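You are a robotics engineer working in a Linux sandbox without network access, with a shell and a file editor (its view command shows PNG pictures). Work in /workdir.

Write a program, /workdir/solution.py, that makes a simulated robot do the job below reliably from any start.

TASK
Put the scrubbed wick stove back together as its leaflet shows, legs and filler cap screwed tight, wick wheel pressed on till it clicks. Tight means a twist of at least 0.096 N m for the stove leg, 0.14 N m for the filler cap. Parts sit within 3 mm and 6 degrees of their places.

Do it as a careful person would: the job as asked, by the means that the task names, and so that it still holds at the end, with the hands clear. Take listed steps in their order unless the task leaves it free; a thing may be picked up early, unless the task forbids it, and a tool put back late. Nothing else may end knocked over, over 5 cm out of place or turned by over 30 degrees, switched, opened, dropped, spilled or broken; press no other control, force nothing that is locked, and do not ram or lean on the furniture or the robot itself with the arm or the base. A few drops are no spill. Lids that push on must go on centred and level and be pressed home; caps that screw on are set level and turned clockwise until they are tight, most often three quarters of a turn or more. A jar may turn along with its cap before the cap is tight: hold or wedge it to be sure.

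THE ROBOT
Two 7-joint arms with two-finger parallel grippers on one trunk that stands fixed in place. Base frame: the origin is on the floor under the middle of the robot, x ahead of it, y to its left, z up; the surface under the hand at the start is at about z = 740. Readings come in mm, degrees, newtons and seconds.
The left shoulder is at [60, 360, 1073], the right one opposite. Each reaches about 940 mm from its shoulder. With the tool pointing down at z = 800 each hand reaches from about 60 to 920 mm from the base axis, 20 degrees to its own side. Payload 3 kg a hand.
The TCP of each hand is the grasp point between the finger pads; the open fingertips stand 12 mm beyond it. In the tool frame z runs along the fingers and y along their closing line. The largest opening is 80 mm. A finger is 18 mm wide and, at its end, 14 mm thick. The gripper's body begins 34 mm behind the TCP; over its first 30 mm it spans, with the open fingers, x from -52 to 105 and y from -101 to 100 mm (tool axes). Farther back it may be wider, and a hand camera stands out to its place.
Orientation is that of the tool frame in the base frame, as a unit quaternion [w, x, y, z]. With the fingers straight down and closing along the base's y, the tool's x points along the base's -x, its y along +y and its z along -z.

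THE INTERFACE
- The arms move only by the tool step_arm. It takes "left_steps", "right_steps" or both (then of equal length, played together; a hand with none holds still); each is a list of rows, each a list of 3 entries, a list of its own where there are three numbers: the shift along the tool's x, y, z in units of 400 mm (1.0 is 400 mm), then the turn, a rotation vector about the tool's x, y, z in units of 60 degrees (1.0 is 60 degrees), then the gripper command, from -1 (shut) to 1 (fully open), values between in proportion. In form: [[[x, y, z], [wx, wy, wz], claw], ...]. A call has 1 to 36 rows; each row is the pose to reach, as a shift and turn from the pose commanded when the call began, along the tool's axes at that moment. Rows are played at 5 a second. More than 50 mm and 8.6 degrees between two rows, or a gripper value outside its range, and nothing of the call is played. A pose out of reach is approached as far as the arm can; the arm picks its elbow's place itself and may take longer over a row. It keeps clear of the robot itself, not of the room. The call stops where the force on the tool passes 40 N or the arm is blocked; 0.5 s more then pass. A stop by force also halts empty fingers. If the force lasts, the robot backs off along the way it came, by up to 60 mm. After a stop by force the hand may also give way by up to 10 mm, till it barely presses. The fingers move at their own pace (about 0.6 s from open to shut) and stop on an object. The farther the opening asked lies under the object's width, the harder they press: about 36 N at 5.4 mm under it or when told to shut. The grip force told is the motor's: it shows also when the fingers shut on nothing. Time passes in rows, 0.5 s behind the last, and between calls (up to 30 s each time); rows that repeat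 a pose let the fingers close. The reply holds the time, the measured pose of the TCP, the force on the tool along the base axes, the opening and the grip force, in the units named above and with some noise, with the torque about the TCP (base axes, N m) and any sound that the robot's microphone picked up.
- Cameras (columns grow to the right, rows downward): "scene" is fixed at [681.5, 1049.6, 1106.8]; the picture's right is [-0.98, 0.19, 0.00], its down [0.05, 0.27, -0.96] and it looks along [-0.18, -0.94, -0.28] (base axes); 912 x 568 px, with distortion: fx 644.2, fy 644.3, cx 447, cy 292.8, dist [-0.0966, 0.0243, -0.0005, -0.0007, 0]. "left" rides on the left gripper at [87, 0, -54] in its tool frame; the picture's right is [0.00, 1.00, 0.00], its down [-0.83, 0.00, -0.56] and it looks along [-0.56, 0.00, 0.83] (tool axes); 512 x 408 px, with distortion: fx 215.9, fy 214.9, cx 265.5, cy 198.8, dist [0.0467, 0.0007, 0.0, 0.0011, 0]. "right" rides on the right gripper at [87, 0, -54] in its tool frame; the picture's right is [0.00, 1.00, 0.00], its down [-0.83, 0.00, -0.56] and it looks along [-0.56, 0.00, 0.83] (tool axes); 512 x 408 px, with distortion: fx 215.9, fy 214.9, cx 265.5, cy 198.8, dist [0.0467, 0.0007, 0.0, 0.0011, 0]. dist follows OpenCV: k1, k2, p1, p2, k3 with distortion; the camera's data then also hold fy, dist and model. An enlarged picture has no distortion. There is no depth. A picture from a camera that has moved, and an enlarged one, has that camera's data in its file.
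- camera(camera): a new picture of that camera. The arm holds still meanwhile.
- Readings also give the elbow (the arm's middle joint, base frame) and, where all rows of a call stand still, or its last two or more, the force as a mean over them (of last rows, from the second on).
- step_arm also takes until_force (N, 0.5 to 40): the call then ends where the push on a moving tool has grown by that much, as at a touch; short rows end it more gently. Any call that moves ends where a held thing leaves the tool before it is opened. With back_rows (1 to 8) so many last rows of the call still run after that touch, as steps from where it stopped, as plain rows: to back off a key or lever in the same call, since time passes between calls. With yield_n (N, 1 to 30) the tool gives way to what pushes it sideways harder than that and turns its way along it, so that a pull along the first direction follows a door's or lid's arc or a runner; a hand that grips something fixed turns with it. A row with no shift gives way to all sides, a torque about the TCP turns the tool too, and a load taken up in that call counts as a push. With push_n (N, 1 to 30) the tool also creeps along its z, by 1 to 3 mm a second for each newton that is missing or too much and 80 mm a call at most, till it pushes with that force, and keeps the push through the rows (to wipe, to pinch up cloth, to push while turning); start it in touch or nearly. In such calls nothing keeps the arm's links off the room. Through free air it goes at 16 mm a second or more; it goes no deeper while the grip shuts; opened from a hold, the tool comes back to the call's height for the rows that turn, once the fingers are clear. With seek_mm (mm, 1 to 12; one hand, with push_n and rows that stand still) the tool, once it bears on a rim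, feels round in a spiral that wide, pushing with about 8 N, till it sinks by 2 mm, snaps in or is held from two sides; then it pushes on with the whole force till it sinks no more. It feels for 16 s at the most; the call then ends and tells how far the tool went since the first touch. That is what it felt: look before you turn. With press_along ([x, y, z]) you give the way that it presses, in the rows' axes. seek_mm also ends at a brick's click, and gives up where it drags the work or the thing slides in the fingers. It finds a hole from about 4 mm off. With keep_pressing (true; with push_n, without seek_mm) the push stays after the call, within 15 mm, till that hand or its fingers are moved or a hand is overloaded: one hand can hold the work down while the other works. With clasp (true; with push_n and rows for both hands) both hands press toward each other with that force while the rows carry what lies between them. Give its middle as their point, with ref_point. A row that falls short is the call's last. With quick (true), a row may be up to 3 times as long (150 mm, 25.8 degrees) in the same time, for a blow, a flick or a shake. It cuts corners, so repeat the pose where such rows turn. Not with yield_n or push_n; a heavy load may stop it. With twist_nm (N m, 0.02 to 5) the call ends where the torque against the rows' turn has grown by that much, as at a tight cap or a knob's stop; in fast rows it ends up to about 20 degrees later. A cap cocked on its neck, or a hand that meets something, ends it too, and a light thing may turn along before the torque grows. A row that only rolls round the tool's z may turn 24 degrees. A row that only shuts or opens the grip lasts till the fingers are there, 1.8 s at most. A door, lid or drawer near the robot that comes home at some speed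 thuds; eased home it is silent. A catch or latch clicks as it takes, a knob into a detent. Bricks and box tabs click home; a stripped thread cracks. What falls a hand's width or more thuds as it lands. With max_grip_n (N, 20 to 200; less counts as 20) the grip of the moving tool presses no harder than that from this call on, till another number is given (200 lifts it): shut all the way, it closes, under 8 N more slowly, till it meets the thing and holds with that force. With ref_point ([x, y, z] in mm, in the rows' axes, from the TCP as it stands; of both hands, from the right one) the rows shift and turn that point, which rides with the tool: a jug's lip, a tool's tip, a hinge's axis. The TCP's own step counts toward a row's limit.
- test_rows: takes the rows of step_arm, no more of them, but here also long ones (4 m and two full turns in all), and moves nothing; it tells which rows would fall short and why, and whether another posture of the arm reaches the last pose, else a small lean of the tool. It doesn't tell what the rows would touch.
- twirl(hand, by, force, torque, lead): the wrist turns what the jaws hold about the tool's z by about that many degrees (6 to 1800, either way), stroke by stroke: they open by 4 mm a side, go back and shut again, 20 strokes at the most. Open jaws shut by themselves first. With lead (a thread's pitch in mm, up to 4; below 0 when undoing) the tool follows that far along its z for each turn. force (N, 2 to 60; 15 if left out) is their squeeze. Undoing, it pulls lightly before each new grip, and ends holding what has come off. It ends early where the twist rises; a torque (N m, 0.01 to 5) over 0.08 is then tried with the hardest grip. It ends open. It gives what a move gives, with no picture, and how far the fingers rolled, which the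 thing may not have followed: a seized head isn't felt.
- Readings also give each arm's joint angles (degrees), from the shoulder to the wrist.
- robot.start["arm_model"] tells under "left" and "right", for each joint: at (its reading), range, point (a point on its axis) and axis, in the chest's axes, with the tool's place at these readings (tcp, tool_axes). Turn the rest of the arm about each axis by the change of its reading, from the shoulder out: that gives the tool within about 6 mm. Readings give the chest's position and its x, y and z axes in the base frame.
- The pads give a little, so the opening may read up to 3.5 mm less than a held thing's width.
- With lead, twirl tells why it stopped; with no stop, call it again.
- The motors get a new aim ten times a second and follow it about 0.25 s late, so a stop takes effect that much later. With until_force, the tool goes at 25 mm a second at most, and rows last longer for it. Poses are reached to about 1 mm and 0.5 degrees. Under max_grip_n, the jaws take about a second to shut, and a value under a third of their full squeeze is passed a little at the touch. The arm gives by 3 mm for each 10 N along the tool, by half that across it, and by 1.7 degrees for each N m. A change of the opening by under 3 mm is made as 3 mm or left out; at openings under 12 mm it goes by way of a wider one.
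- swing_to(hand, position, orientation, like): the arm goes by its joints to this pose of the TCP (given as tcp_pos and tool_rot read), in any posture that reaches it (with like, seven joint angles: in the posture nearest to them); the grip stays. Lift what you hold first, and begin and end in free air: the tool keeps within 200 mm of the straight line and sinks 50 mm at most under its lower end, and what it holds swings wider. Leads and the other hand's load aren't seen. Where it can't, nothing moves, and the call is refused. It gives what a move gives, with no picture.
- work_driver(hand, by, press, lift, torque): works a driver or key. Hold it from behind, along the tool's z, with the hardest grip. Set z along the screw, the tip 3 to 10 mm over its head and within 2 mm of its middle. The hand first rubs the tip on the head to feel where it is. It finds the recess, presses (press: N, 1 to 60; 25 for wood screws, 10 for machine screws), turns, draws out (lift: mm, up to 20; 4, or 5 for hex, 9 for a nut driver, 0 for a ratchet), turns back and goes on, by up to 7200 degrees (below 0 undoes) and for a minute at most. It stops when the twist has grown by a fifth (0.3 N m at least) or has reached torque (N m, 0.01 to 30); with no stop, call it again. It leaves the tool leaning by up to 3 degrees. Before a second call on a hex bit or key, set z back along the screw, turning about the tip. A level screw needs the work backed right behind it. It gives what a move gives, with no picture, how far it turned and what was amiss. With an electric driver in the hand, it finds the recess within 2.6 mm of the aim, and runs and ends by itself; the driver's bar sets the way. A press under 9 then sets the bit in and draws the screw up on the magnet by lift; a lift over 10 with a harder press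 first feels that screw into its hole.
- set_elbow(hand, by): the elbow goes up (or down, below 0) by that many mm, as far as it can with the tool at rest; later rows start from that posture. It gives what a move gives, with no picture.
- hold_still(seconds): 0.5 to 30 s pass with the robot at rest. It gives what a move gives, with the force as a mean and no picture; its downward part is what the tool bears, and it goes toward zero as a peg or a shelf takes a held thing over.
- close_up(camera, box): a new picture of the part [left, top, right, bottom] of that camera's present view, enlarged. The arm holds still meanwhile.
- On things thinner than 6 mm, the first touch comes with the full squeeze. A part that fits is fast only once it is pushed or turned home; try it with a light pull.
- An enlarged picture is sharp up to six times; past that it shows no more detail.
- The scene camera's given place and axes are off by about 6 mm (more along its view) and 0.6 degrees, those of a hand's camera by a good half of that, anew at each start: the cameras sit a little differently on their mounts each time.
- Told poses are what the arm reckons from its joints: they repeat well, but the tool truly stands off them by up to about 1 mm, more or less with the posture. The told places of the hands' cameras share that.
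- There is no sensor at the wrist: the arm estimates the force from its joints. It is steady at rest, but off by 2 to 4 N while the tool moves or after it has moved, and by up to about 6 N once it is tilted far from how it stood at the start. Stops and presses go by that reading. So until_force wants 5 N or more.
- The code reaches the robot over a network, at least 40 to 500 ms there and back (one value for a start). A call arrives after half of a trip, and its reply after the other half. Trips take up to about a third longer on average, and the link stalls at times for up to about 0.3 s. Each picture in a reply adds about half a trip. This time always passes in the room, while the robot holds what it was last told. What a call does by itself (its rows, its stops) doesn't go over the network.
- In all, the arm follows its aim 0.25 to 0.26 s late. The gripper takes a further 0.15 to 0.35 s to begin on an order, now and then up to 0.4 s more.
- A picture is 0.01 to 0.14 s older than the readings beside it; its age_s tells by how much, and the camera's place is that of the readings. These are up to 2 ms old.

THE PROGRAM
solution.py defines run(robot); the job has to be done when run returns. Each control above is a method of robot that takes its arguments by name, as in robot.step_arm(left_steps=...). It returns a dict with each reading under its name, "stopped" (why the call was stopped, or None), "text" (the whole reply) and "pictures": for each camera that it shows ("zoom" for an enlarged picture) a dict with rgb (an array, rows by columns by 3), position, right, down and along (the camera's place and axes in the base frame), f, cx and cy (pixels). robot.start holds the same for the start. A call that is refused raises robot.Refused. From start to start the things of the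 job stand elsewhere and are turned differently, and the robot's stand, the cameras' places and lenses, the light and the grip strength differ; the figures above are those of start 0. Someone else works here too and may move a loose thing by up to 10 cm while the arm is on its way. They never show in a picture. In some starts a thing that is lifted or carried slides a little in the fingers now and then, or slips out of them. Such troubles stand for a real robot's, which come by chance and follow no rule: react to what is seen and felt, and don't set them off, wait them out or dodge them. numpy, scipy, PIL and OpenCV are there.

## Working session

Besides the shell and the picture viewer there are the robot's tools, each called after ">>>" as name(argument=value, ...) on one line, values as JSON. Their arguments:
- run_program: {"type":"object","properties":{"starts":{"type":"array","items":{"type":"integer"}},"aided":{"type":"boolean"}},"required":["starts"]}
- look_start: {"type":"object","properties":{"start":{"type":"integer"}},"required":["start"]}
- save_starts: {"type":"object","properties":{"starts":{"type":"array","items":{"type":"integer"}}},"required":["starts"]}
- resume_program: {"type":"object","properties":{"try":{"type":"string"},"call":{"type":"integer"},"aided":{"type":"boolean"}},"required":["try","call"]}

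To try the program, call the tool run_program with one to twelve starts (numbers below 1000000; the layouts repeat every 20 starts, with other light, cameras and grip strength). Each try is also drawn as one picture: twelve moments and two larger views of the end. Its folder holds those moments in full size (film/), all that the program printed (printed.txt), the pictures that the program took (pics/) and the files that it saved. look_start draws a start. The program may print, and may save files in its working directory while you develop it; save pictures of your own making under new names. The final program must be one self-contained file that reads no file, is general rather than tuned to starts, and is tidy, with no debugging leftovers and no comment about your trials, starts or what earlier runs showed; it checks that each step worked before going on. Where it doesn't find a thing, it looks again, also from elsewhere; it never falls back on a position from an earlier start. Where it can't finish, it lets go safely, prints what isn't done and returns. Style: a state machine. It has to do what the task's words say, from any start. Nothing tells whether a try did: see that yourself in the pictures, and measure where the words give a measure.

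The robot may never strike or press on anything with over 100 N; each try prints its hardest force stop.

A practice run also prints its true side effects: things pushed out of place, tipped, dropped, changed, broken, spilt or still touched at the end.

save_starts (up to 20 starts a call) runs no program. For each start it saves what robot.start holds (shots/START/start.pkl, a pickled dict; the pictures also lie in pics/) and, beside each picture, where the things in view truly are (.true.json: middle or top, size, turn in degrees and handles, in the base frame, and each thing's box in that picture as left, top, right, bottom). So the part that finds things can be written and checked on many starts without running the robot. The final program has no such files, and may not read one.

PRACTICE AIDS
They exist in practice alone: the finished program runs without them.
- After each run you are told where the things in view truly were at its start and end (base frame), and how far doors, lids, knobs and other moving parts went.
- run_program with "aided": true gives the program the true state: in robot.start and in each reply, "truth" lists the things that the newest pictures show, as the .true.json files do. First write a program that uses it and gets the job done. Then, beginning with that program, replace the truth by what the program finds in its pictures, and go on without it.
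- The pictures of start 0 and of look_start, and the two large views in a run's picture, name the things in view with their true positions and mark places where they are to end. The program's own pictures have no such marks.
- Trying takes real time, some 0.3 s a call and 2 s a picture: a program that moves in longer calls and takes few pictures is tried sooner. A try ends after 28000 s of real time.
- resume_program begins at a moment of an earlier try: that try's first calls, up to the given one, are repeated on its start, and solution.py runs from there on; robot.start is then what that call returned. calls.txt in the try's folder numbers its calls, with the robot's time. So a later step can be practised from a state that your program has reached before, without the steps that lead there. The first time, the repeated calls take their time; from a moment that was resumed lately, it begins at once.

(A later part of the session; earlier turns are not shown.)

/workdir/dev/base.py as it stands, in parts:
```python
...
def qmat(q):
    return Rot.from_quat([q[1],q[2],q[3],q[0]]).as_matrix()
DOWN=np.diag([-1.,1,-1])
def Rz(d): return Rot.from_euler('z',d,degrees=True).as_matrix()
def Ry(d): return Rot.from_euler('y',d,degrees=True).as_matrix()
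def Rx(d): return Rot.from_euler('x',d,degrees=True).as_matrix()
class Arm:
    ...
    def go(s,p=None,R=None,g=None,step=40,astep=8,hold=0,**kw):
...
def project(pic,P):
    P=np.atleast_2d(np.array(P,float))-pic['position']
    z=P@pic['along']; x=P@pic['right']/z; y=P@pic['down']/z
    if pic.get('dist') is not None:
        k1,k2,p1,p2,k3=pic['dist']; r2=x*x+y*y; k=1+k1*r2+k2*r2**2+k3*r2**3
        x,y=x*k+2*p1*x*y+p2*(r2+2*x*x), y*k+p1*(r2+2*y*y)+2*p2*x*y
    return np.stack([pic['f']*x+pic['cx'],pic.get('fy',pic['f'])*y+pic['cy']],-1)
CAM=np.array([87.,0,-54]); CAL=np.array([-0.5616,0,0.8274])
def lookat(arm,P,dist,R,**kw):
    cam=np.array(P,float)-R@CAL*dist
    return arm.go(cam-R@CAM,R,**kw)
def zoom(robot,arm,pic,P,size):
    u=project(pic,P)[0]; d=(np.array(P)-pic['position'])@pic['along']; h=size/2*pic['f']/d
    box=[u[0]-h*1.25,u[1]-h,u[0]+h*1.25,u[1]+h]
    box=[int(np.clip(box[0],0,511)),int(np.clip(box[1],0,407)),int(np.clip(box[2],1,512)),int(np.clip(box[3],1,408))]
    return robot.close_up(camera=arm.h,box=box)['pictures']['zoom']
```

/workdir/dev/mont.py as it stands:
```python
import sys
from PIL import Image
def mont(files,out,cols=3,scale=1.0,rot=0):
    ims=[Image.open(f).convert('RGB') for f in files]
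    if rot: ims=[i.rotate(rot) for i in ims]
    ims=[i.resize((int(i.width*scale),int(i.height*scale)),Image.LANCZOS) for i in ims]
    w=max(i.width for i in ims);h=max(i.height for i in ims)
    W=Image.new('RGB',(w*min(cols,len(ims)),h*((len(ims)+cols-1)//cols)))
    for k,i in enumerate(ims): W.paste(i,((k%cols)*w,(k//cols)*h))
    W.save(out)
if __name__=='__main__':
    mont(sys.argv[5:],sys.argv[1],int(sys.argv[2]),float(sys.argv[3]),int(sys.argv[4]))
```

View /tmp/m.png

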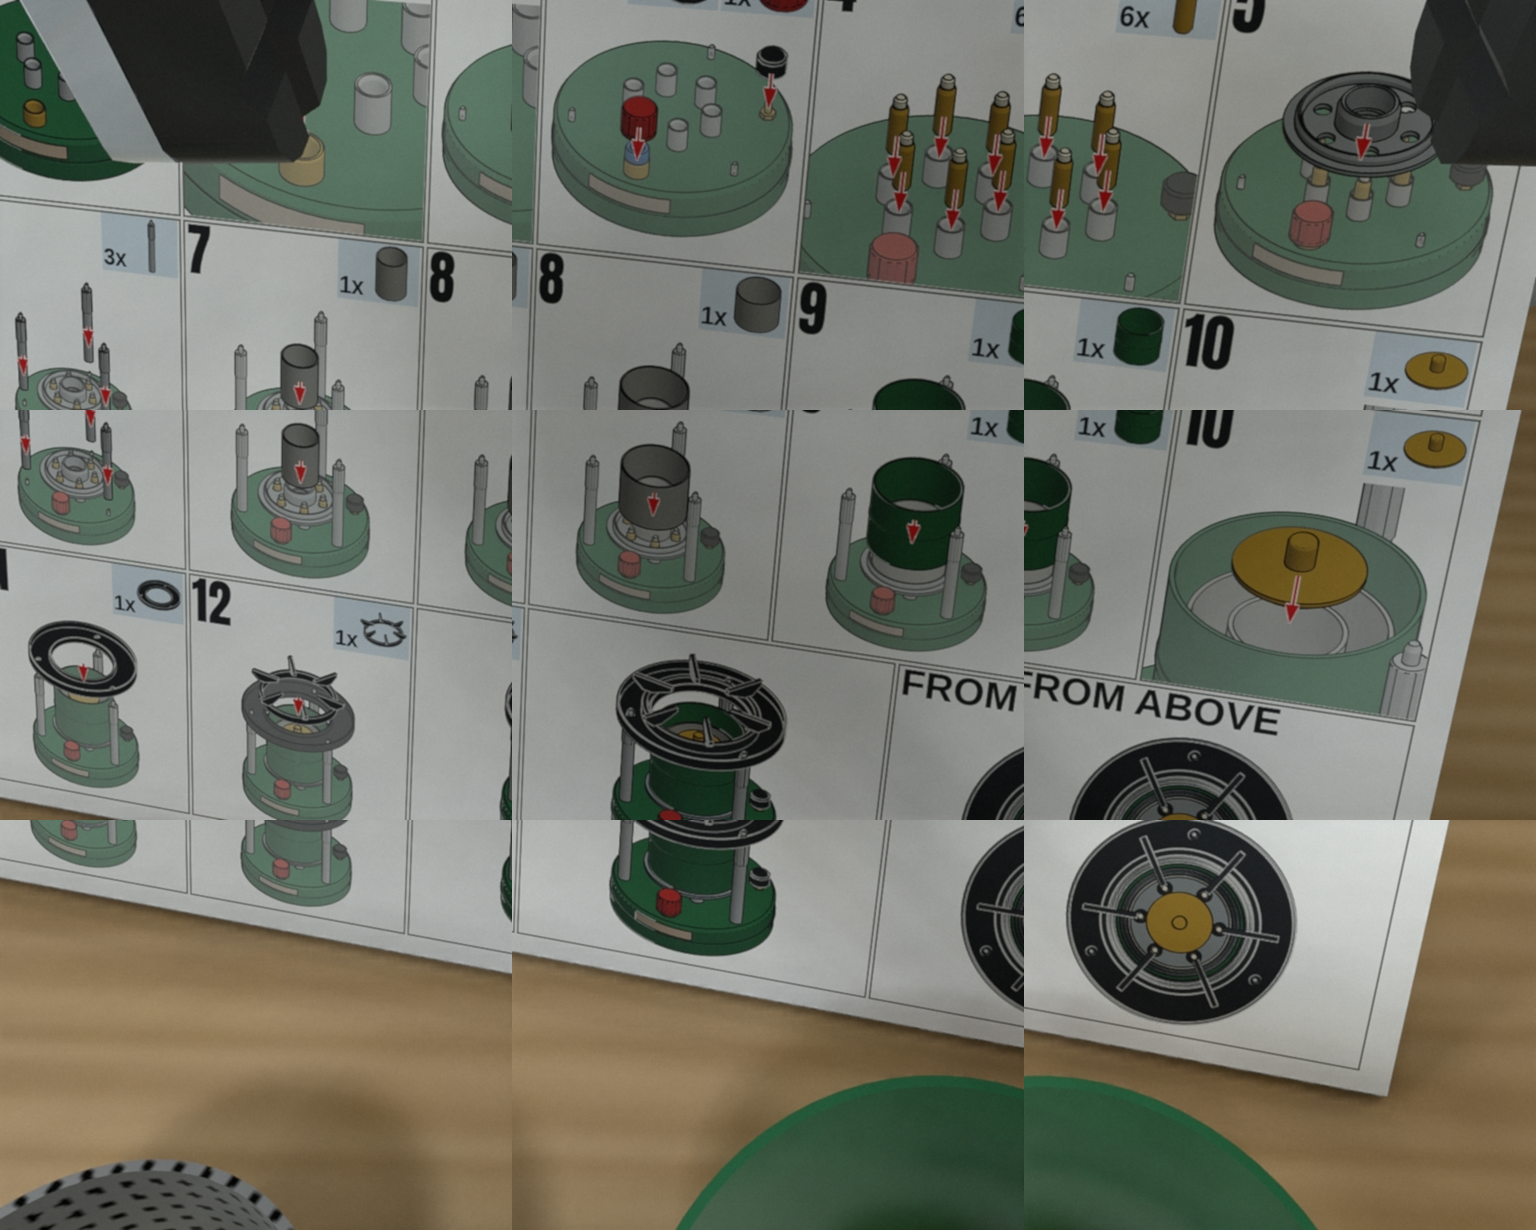

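View /tmp/m2.png

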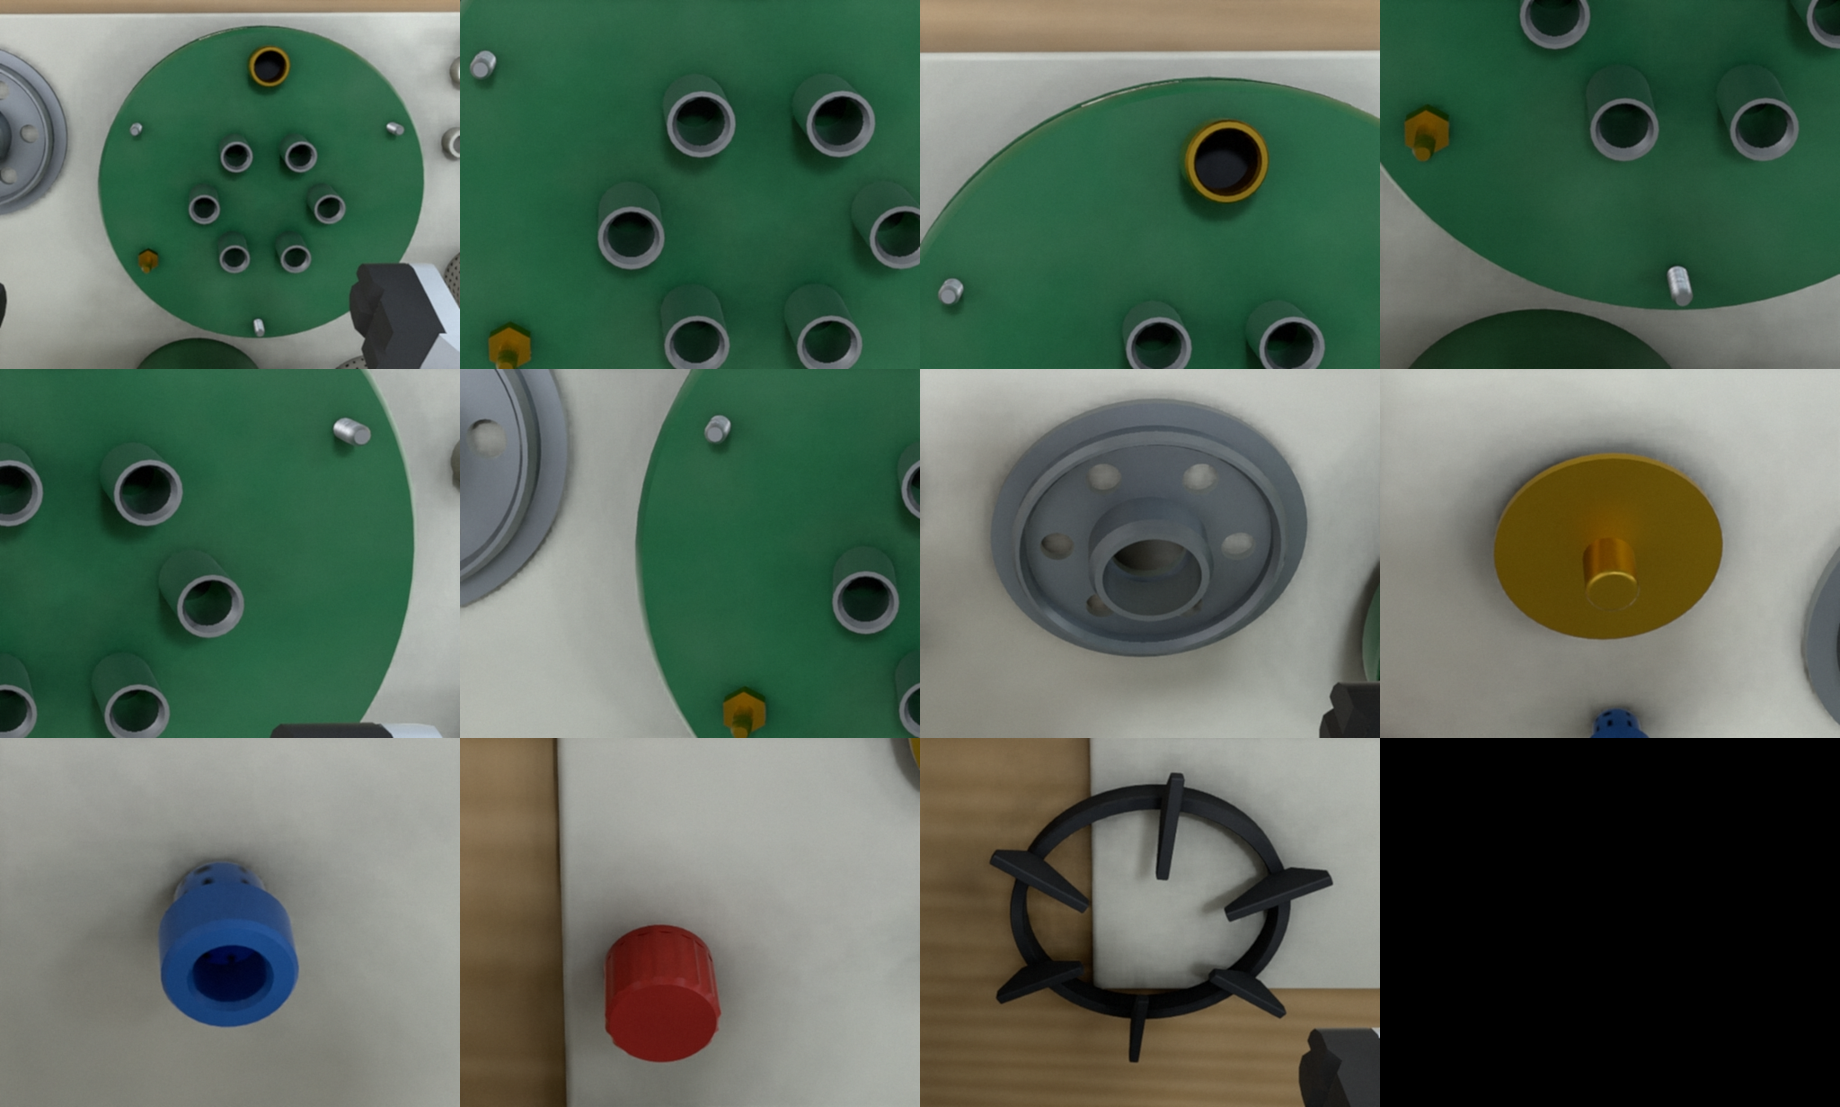

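```bash
cd /workdir; cat dev/base.py > solution.py; cat >> solution.py <<'E'
import time
def tr(r):
    print('  T:',[(t['name'],t['centre'],t['size'],t['yaw'],t['tilt'],{k:v for k,v in t.items() if k not in('name','centre','size','yaw','tilt','box','foot_top_z')}) for t in r.get('truth',[]) if t['name'] not in seen])
    for t in r.get('truth',[]): seen.add(t['name'])
seen=set()
def run(robot):
    L=Arm(robot,'left'); R=Arm(robot,'right')
    tr(robot.start)
    R.go([560,-380,1060])
    r=robot.camera(camera='right'); tr(r)
    for P,s in (([425,235,755],60),([534,316,770],70),([725,421,757],230),([643,227,785],110)):
        lookat(L,P,300,DOWN,hold=2)
        r=robot.camera(camera='left'); pic=r['pictures']['left']; tr(r)
        zoom(robot,L,pic,P,s)
    lookat(L,[495,400,850],260,DOWN,hold=2)
    r=robot.camera(camera='left'); pic=r['pictures']['left']; tr(r)
    zoom(robot,L,pic,[495,400,880],70)
    L.go([527,450,1150])
    sc=robot.start['pictures']['scene']
    for P,s in (([495,400,823],170),([495,450,880],70),([550,25,790],170),([510,492,760],70),([725,421,757],190),([500,280,760],150)):
        u=project(sc,P)[0]; d=(np.array(P)-sc['position'])@sc['along']; h=s/2*sc['f']/d
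        r=robot.close_up(camera='scene',box=[int(u[0]-h*1.6),int(u[1]-h),int(u[0]+h*1.6),int(u[1]+h)]); tr(r)
E
```

```text
(no output)
```

>>> run_program(starts=[0], aided=true)

```text
start 0: the program ran to its end; ended at 19 s after 24 calls; force stops 0; side effects: none; picture: runs/005_start0/film.png
truly, at the start (base frame, mm): brass wick holder middle [534.0, 316.0, 770.0], turned -107.0 degrees; brass wick holder middle [570.0, 298.0, 770.0], turned 176.0 degrees; brass wick holder middle [510.0, 492.0, 760.0], turned -1.0 degrees; brass wick holder middle [458.0, 196.0, 770.0], turned 116.0 degrees; brass wick holder middle [426.0, 372.0, 760.0], turned 0.0 degrees; brass wick holder middle [519.0, 230.0, 770.0], turned -107.0 degrees; wick trough middle [525.0, -155.0, 762.0], turned -90.0 degrees; narrow flame sleeve middle [643.0, 227.0, 785.0], turned -118.0 degrees; wide flame sleeve middle [760.0, 154.0, 786.0], turned -113.0 degrees; chimney jacket middle [756.0, 5.0, 798.0], turned 93.0 degrees; flame spreader middle [495.0, -280.0, 762.0], turned -90.0 degrees; stove top plate middle [725.0, 421.0, 757.0], turned 89.0 degrees; pot stand middle [736.0, -364.0, 766.0], turned -4.0 degrees; fuel strainer middle [571.0, -273.0, 761.0], turned -128.0 degrees; stove leg middle [495.0, 350.0, 823.0], turned -90.0 degrees; stove leg middle [495.0, 400.0, 823.0], turned -90.0 degrees
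truly, at the end (base frame, mm): brass wick holder middle [534.0, 316.0, 770.0], turned -107.0 degrees; brass wick holder middle [570.0, 298.0, 770.0], turned 176.0 degrees; brass wick holder middle [510.0, 492.0, 760.0], turned -1.0 degrees; brass wick holder middle [458.0, 196.0, 770.0], turned 116.0 degrees; brass wick holder middle [426.0, 372.0, 760.0], turned 0.0 degrees; brass wick holder middle [519.0, 230.0, 770.0], turned -107.0 degrees; wick trough middle [525.0, -155.0, 762.0], turned -90.0 degrees; narrow flame sleeve middle [643.0, 227.0, 785.0], turned -118.0 degrees; wide flame sleeve middle [760.0, 154.0, 786.0], turned -113.0 degrees; chimney jacket middle [756.0, 5.0, 798.0], turned 93.0 degrees; flame spreader middle [495.0, -280.0, 762.0], turned -90.0 degrees; stove top plate middle [725.0, 421.0, 757.0], turned 89.0 degrees; pot stand middle [736.0, -364.0, 766.0], turned -4.0 degrees; fuel strainer middle [571.0, -273.0, 761.0], turned -128.0 degrees; stove leg middle [495.0, 350.0, 823.0], turned -90.0 degrees; stove leg middle [495.0, 400.0, 823.0], turned -90.0 degrees
  T: [('brass wick holder', [534.0, 316.0, 770.0], [12.0, 12.0, 40.0], -107.0, 0, {}), ('brass wick holder', [570.0, 298.0, 770.0], [12.0, 12.0, 40.0], 176.0, 0, {}), ('brass wick holder', [510.0, 492.0, 760.0], [12.0, 12.0, 40.0], -1.0, 0, {}), ('brass wick holder', [458.0, 196.0, 770.0], [12.0, 12.0, 40.0], 116.0, 0, {}), ('brass wick holder', [426.0, 372.0, 760.0], [12.0, 12.0, 40.0], 0.0, 0, {}), ('brass wick holder', [519.0, 230.0, 770.0], [12.0, 12.0, 40.0], -107.0, 0, {}), ('wick trough', [525.0, -155.0, 762.0], [129.0, 129.0, 24.0], -90.0, 0, {}), ('narrow flame sleeve', [643.0, 227.0, 785.0], [57.0, 57.0, 70.0], -118.0, 0, {}), ('wide flame sleeve', [760.0, 154.0, 786.0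], [98.0, 98.0, 72.0], -113.0, 0, {}), ('chimney jacket', [756.0, 5.0, 798.0], [119.0, 119.0, 96.0], 93.0, 0, {}), ('flame spreader', [495.0, -280.0, 762.0], [62.0, 62.0, 25.0], -90.0, 0, {}), ('stove top plate', [725.0, 421.0, 757.0], [215.0, 215.0, 15.0], 89.0, 0, {}), ('pot stand', [736.0, -364.0, 766.0], [184.0, 162.0, 32.0], -4.0, 0, {}), ('fuel strainer', [571.0, -273.0, 761.0], [22.0, 21.0, 22.0], -128.0, 0, {}), ('stove leg', [495.0, 350.0, 823.0], [18.0, 18.0, 146.0], -90.0, 0, {}), ('stove leg', [495.0, 400.0, 823.0], [18.0, 18.0, 146.0], -90.0, 0, {})]
  T: []
  T: []
  T: []
  T: []
  T: []
  T: []
  T: []
  T: []
  T: []
  T: []
  T: []
  T: []
```

```bash
cd /workdir; D=$(ls -d runs/* | tail -1); echo $D; python3 dev/mont.py /tmp/m.png 3 1 0 $(ls $D/pics/*zoom.png | head -5);  python3 dev/mont.py /tmp/m2.png 2 0.9 0 $(ls $D/pics/*zoom.png | tail -n +6)
```

```text
runs/005_start0
```

View /tmp/m.png

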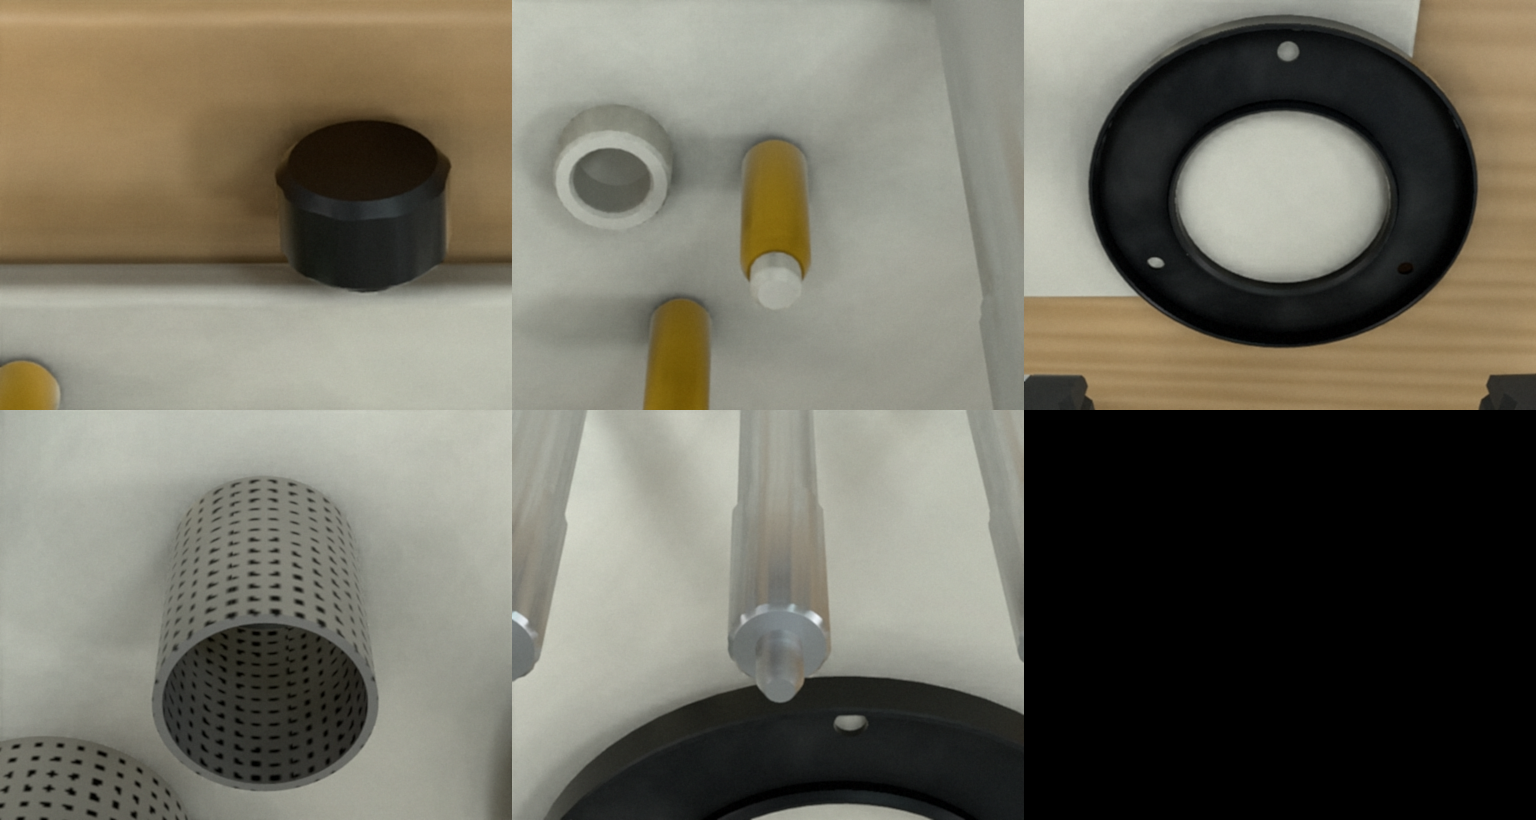

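View /tmp/m2.png

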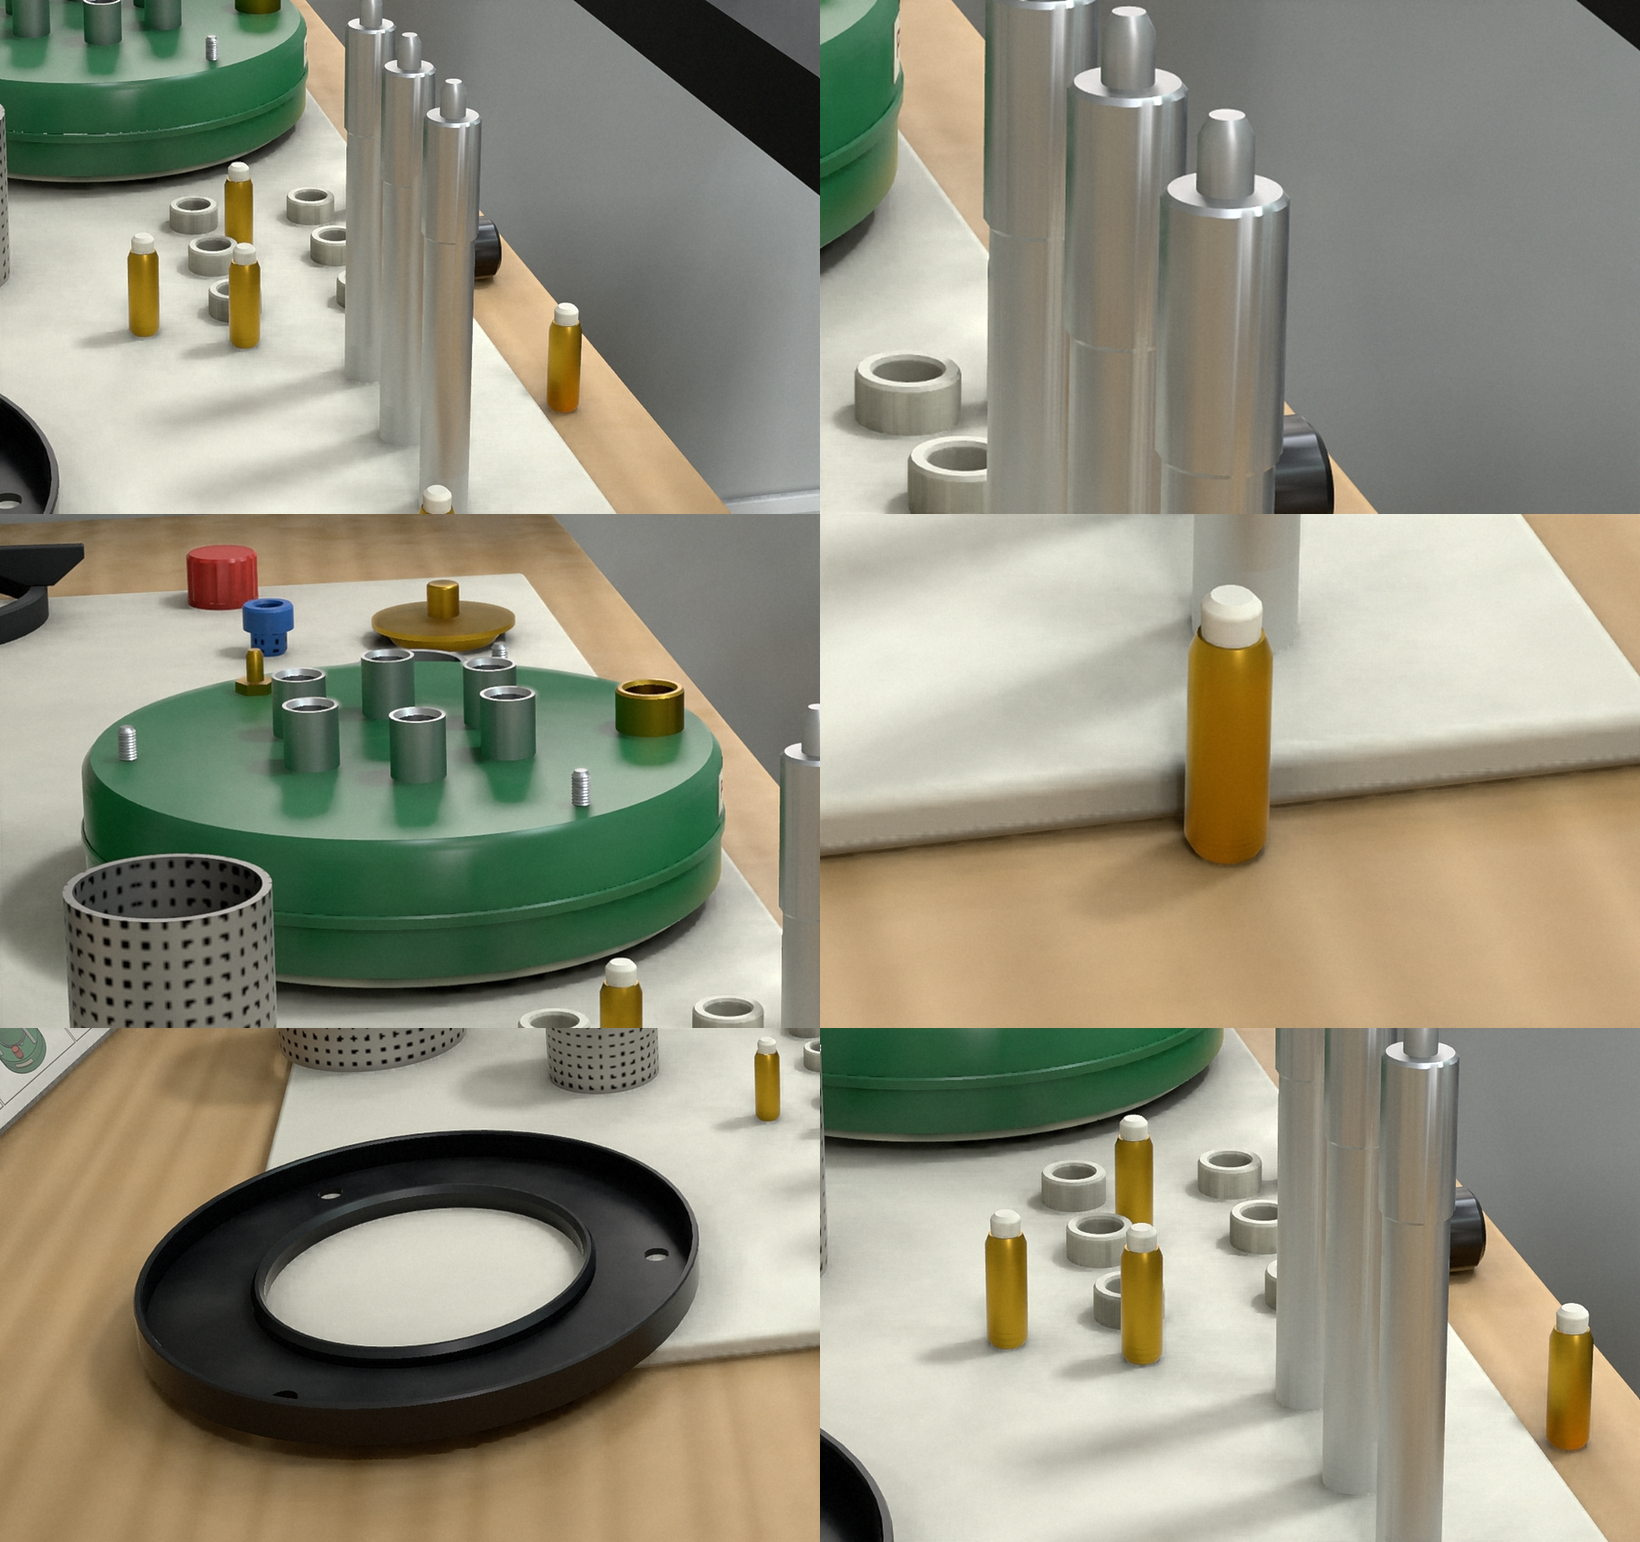

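```bash
cd /workdir; cat dev/base.py > solution.py; cat >> solution.py <<'E'
DATA={}
def shot(robot,arm,tag,P,size,dist,yaw,pitch,roll=0):
    R=Rz(yaw)@Ry(pitch)@Rx(roll)@DOWN
    r=lookat(arm,P,dist,R,hold=2)
    pic=dict(robot.start['pictures'][arm.h]); 
    Rt=qmat(r[arm.h+'_tool_rot']); pt=np.array(r[arm.h+'_tcp_pos'])
    pic['position']=pt+Rt@CAM; pic['along']=Rt@CAL; pic['right']=Rt[:,1]; pic['down']=np.cross(pic['along'],pic['right'])
    z=zoom(robot,arm,pic,P,size)
    z['hand']=arm.h; z['tcp']=pt; z['quat']=r[arm.h+'_tool_rot']
    print(tag,yaw,pitch,np.round(pt-arm.p,1),r['stopped'])
    DATA.setdefault(tag,[]).append(z)
def run(robot):
    L=Arm(robot,'left'); R=Arm(robot,'right')
    sc=robot.start['pictures']['scene']
    R.go([560,-380,1100])
    for yaw,g in ((0,1),(90,1),(90,-1)):
        r=L.go([600,560,1000],Rz(yaw)@DOWN,g=g,hold=5)
        for P,s in (([600,560,1100],300),([600,560,1020],110)):
            u=project(sc,P)[0]; d=(np.array(P)-sc['position'])@sc['along']; h=s/2*sc['f']/d
            z=robot.close_up(camera='scene',box=[int(u[0]-h*1.6),max(0,int(u[1]-h)),int(u[0]+h*1.6),int(u[1]+h)])['pictures']['zoom']
            z['tcp']=r['left_tcp_pos']; z['quat']=r['left_tool_rot']; DATA.setdefault('grip',[]).append(z)
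    L.go([527,400,1100],DOWN,g=1)
    T=[545,25,805]
    for yaw,pitch,d in ((0,34,330),(0,0,300),(-50,0,300),(-100,10,300),(45,10,300),(0,-20,300),(-20,20,240)):
        shot(robot,L,'tankL',T,215,d,yaw,pitch)
    for yaw,pitch in ((0,0),(-60,10),(30,30)):
        shot(robot,L,'plate',[725,421,757],220,330,yaw,pitch)
    for yaw,pitch in ((0,0),(-60,10),(30,30)):
        shot(robot,L,'leg',[495,400,880],50,200,yaw,pitch)
    for yaw,pitch in ((0,0),(-60,10),(30,30)):
        shot(robot,L,'wheel',[428,245,755],60,330,yaw,pitch)
    L.go([527,450,1100],DOWN)
    for yaw,pitch,d in ((0,34,330),(0,0,300),(50,0,300),(100,10,300),(-45,10,300),(0,-20,300),(20,20,240)):
        shot(robot,R,'tankR',T,215,d,yaw,pitch)
    for tag,P,s,d in (('trough',[525,-155,762],140,260),('spreader',[495,-280,762],70,220),('strainer',[571,-273,761],45,220),('cap',[590,-372,761],55,220),('stand',[736,-364,766],190,280),('jacket',[756,5,798],170,300)):
        for yaw,pitch in ((0,-15),(60,0),(-30,30)):
            if tag=='jacket' and pitch==30: pitch=5
            shot(robot,R,tag,P,s,d,yaw,pitch)
    pickle.dump(DATA,open('data.pkl','wb'))
E
```

```text
(no output)
```

>>> run_program(starts=[0])

```text
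start 0: the program ran to its end; ended at 152 s after 94 calls; force stops 0; side effects: none; picture: runs/006_start0/film.png
truly, at the start (base frame, mm): brass wick holder middle [534.0, 316.0, 770.0], turned -107.0 degrees; brass wick holder middle [570.0, 298.0, 770.0], turned 176.0 degrees; brass wick holder middle [510.0, 492.0, 760.0], turned -1.0 degrees; brass wick holder middle [458.0, 196.0, 770.0], turned 116.0 degrees; brass wick holder middle [426.0, 372.0, 760.0], turned 0.0 degrees; brass wick holder middle [519.0, 230.0, 770.0], turned -107.0 degrees; wick trough middle [525.0, -155.0, 762.0], turned -90.0 degrees; narrow flame sleeve middle [643.0, 227.0, 785.0], turned -118.0 degrees; wide flame sleeve middle [760.0, 154.0, 786.0], turned -113.0 degrees; chimney jacket middle [756.0, 5.0, 798.0], turned 93.0 degrees; flame spreader middle [495.0, -280.0, 762.0], turned -90.0 degrees; stove top plate middle [725.0, 421.0, 757.0], turned 89.0 degrees; pot stand middle [736.0, -364.0, 766.0], turned -4.0 degrees; fuel strainer middle [571.0, -273.0, 761.0], turned -128.0 degrees; stove leg middle [495.0, 350.0, 823.0], turned -90.0 degrees; stove leg middle [495.0, 400.0, 823.0], turned -90.0 degrees
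truly, at the end (base frame, mm): brass wick holder middle [534.0, 316.0, 770.0], turned -107.0 degrees; brass wick holder middle [570.0, 298.0, 770.0], turned 176.0 degrees; brass wick holder middle [510.0, 492.0, 760.0], turned -1.0 degrees; brass wick holder middle [458.0, 196.0, 770.0], turned 116.0 degrees; brass wick holder middle [426.0, 372.0, 760.0], turned 0.0 degrees; brass wick holder middle [519.0, 230.0, 770.0], turned -107.0 degrees; wick trough middle [525.0, -155.0, 762.0], turned -90.0 degrees; narrow flame sleeve middle [643.0, 227.0, 785.0], turned -118.0 degrees; wide flame sleeve middle [760.0, 154.0, 786.0], turned -113.0 degrees; chimney jacket middle [756.0, 5.0, 798.0], turned 93.0 degrees; flame spreader middle [495.0, -280.0, 762.0], turned -90.0 degrees; stove top plate middle [725.0, 421.0, 757.0], turned 89.0 degrees; pot stand middle [736.0, -364.0, 766.0], turned -4.0 degrees; fuel strainer middle [571.0, -273.0, 761.0], turned -128.0 degrees; stove leg middle [495.0, 350.0, 823.0], turned -90.0 degrees; stove leg middle [495.0, 400.0, 823.0], turned -90.0 degrees
tankL 0 34 [-0.1 -0.3 -0.1] None
tankL 0 0 [-0.4  0.  -0.1] None
tankL -50 0 [-0.   0.2  0.2] None
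tankL -100 10 [ 0.5 -0.2 -0.2] None
tankL 45 10 [ 0.5  0.4 -0. ] None
tankL 0 -20 [0.3 0.  0.4] None
tankL -20 20 [0.5 0.1 0.1] None
plate 0 0 [ 0.2  0.1 -0.3] None
plate -60 10 [-0.1 -0.  -0.2] None
plate 30 30 [-2.   0.5  0. ] None
leg 0 0 [-1.8 -1.5 -2.9] None
leg -60 10 [-1.9 -1.6 -2.8] None
leg 30 30 [-1.7 -1.1 -2.6] None
wheel 0 0 [-0.4 -1.9 -5. ] None
wheel -60 10 [-0.4 -2.2 -4.6] None
wheel 30 30 [-0.4 -1.7 -4.3] None
tankR 0 34 [ 0.2  0.  -0.3] None
tankR 0 0 [-0.1 -0.8 -0.1] None
tankR 50 0 [ 0.1 -0.3 -0.3] None
tankR 100 10 [ 0.1 -0.7 -0.1] None
tankR -45 10 [ 0.1 -0.7  0.5] None
tankR 0 -20 [-0.4  0.2 -0.3] None
tankR 20 20 [-0.6 -0.7  0.1] None
trough 0 -15 [-0.9 -0.  -0.3] None
trough 60 0 [-0.2  0.2  0.3] None
trough -30 30 [ 0.3 -0.8 -0. ] None
spreader 0 -15 [-0.3 -0.5  0.1] None
spreader 60 0 [-1.1 -0.3 -0. ] None
spreader -30 30 [ 0.2 -0.3 -0.2] None
strainer 0 -15 [-0.4 -0.2 -0.4] None
strainer 60 0 [-1.2 -0.7 -0.4] None
strainer -30 30 [-0.5 -0.1 -0.2] None
cap 0 -15 [-0.6 -0.6  0.1] None
cap 60 0 [-0.8 -0.5 -0.1] None
cap -30 30 [-0.4 -0.3 -0.2] None
stand 0 -15 [-0.8 -0.5  0.5] None
stand 60 0 [-1.  -1.2  0. ] None
stand -30 30 [-1.4 -1.5  0.5] None
jacket 0 -15 [-0.2 -1.1 -2.4] None
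jacket 60 0 [-0.5 -1.9 -1.8] None
jacket -30 5 [ 0.1 -1.6 -2.2] None
```

```bash
cd /workdir; D=$(ls -d runs/* | tail -1); echo $D; ls $D; python3 dev/mont.py /tmp/m.png 2 0.9 0 $(ls $D/pics/*zoom.png | head -6)
```

```text
runs/006_start0
calls.txt
data.pkl
film
film.png
pics
printed.txt
solution.py
```

View /tmp/m.png

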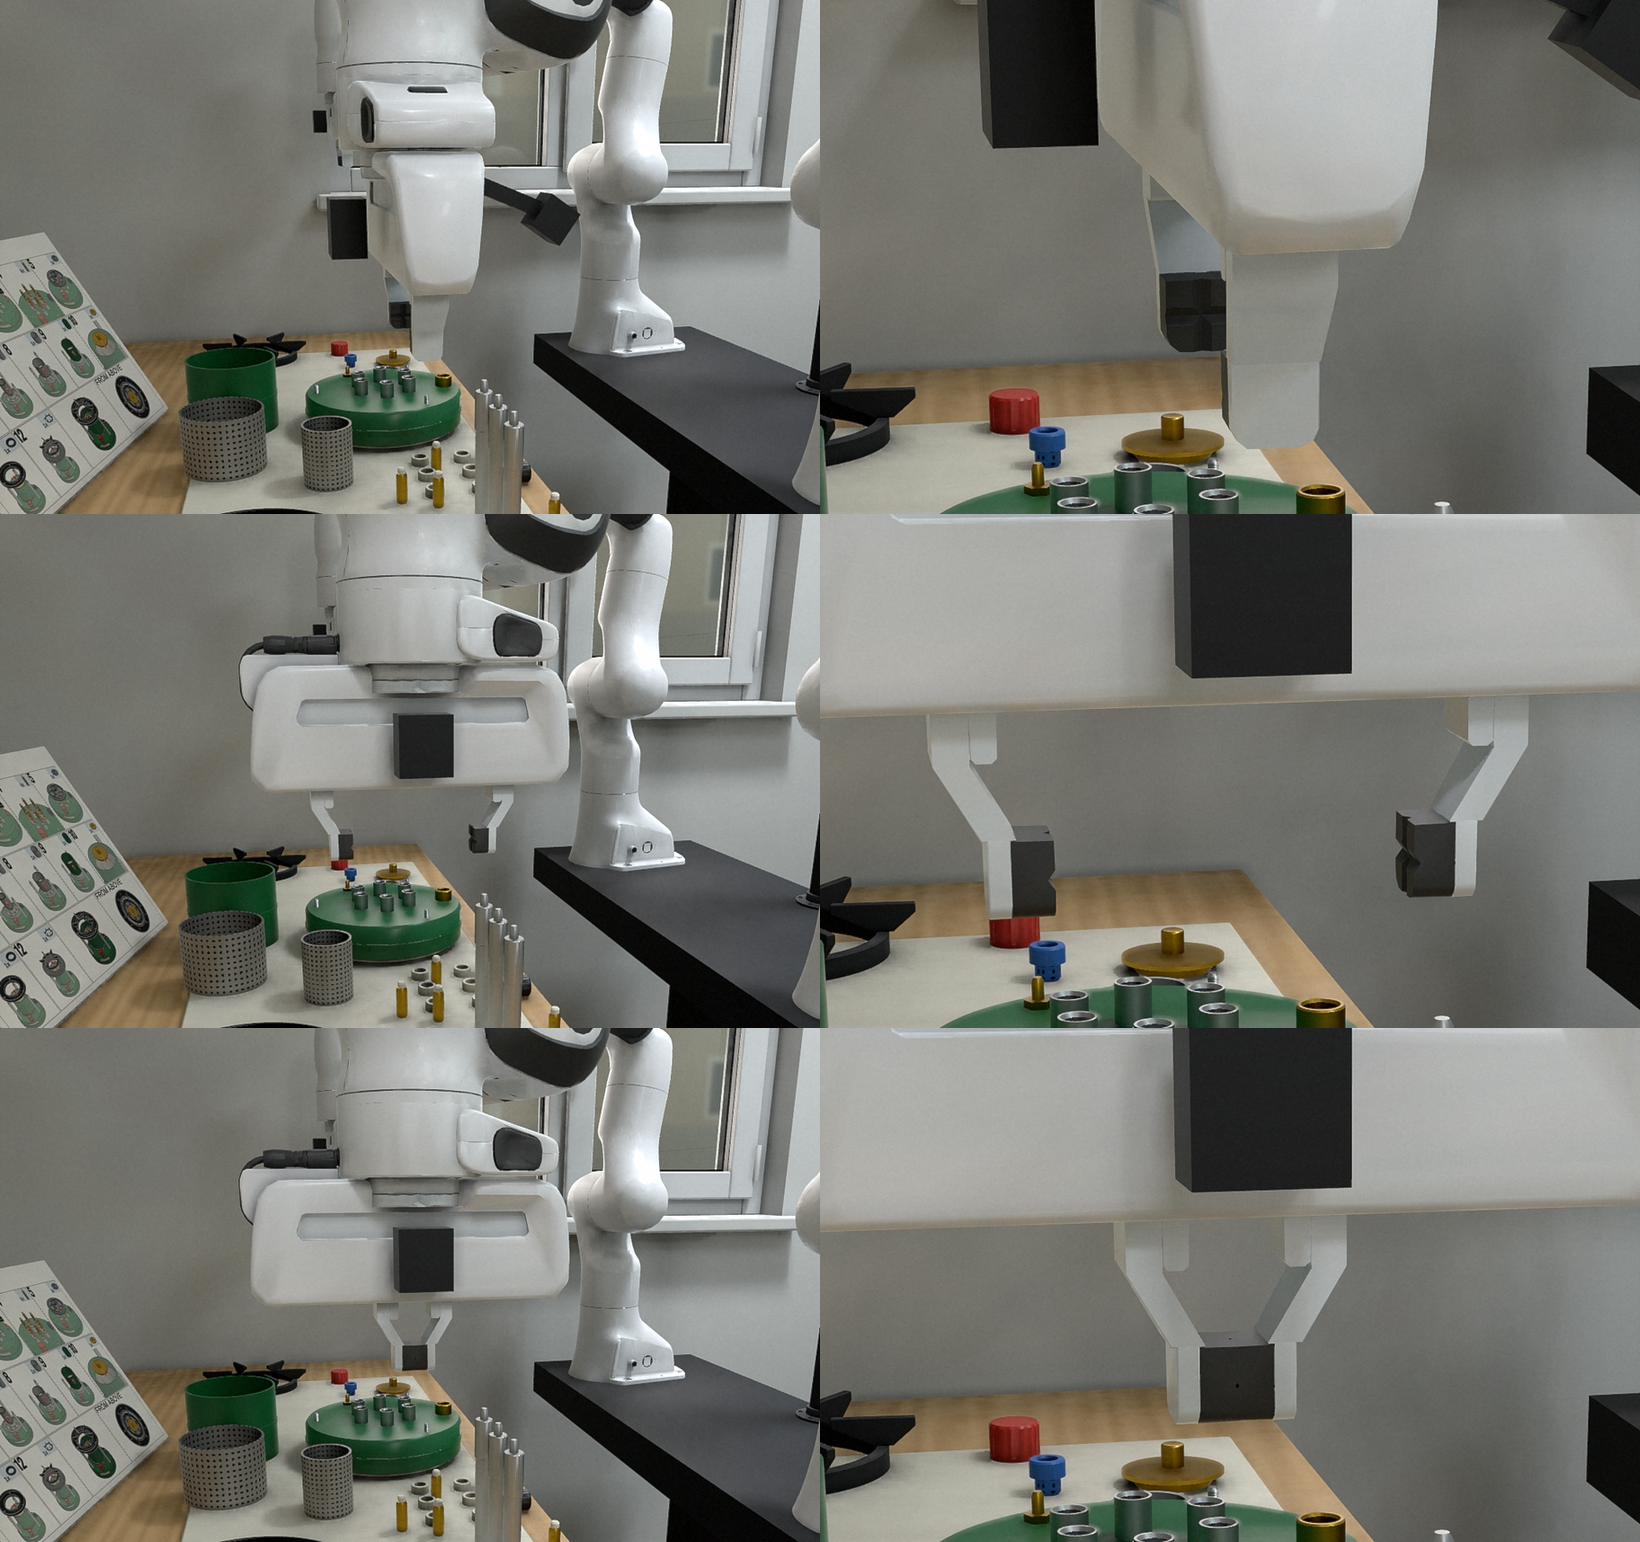

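```bash
cd /workdir; cp runs/006_start0/data.pkl dev/d6.pkl; cat > dev/t1.py <<'E'
import sys; sys.path.insert(0,'/workdir/dev')
from base import *
D=pickle.load(open('/workdir/dev/d6.pkl','rb'))
def ortho(p,c,z,half,res):
    n=int(2*half/res); g=(np.arange(n)+.5)*res-half
    X,Y=np.meshgrid(g,g,indexing='ij')
    P=np.stack([c[0]+X.ravel(),c[1]+Y.ravel(),np.full(n*n,z)],1)
    uv=project(p,P).reshape(n,n,2).astype(np.float32)
    return cv2.remap(p['rgb'],uv[...,0],uv[...,1],cv2.INTER_LINEAR)
if __name__=='__main__':
  for z in (790,795,800,805,810,815,820,825):
    o=np.stack([ortho(p,(545,25),z,130,1).astype(float) for p in D['tankL']])
    print(z,o[:,80:180,80:180].std(0).mean())
  o=[ortho(p,(545,25),815,130,.5) for p in D['tankL']]
  o.append(np.mean(o,0).astype(np.uint8))
  Image.fromarray(np.vstack([np.hstack(o[:4]),np.hstack(o[4:])])).resize((1664,832)).save('/tmp/m.png')
E
python3 dev/t1.py
```

```text
790 16.22845695262233
795 15.762890519130845
800 15.432464875432952
805 15.587880145111518
810 15.801151506663604
815 15.9189513641088
820 15.737612170809912
825 14.773941073154836
```

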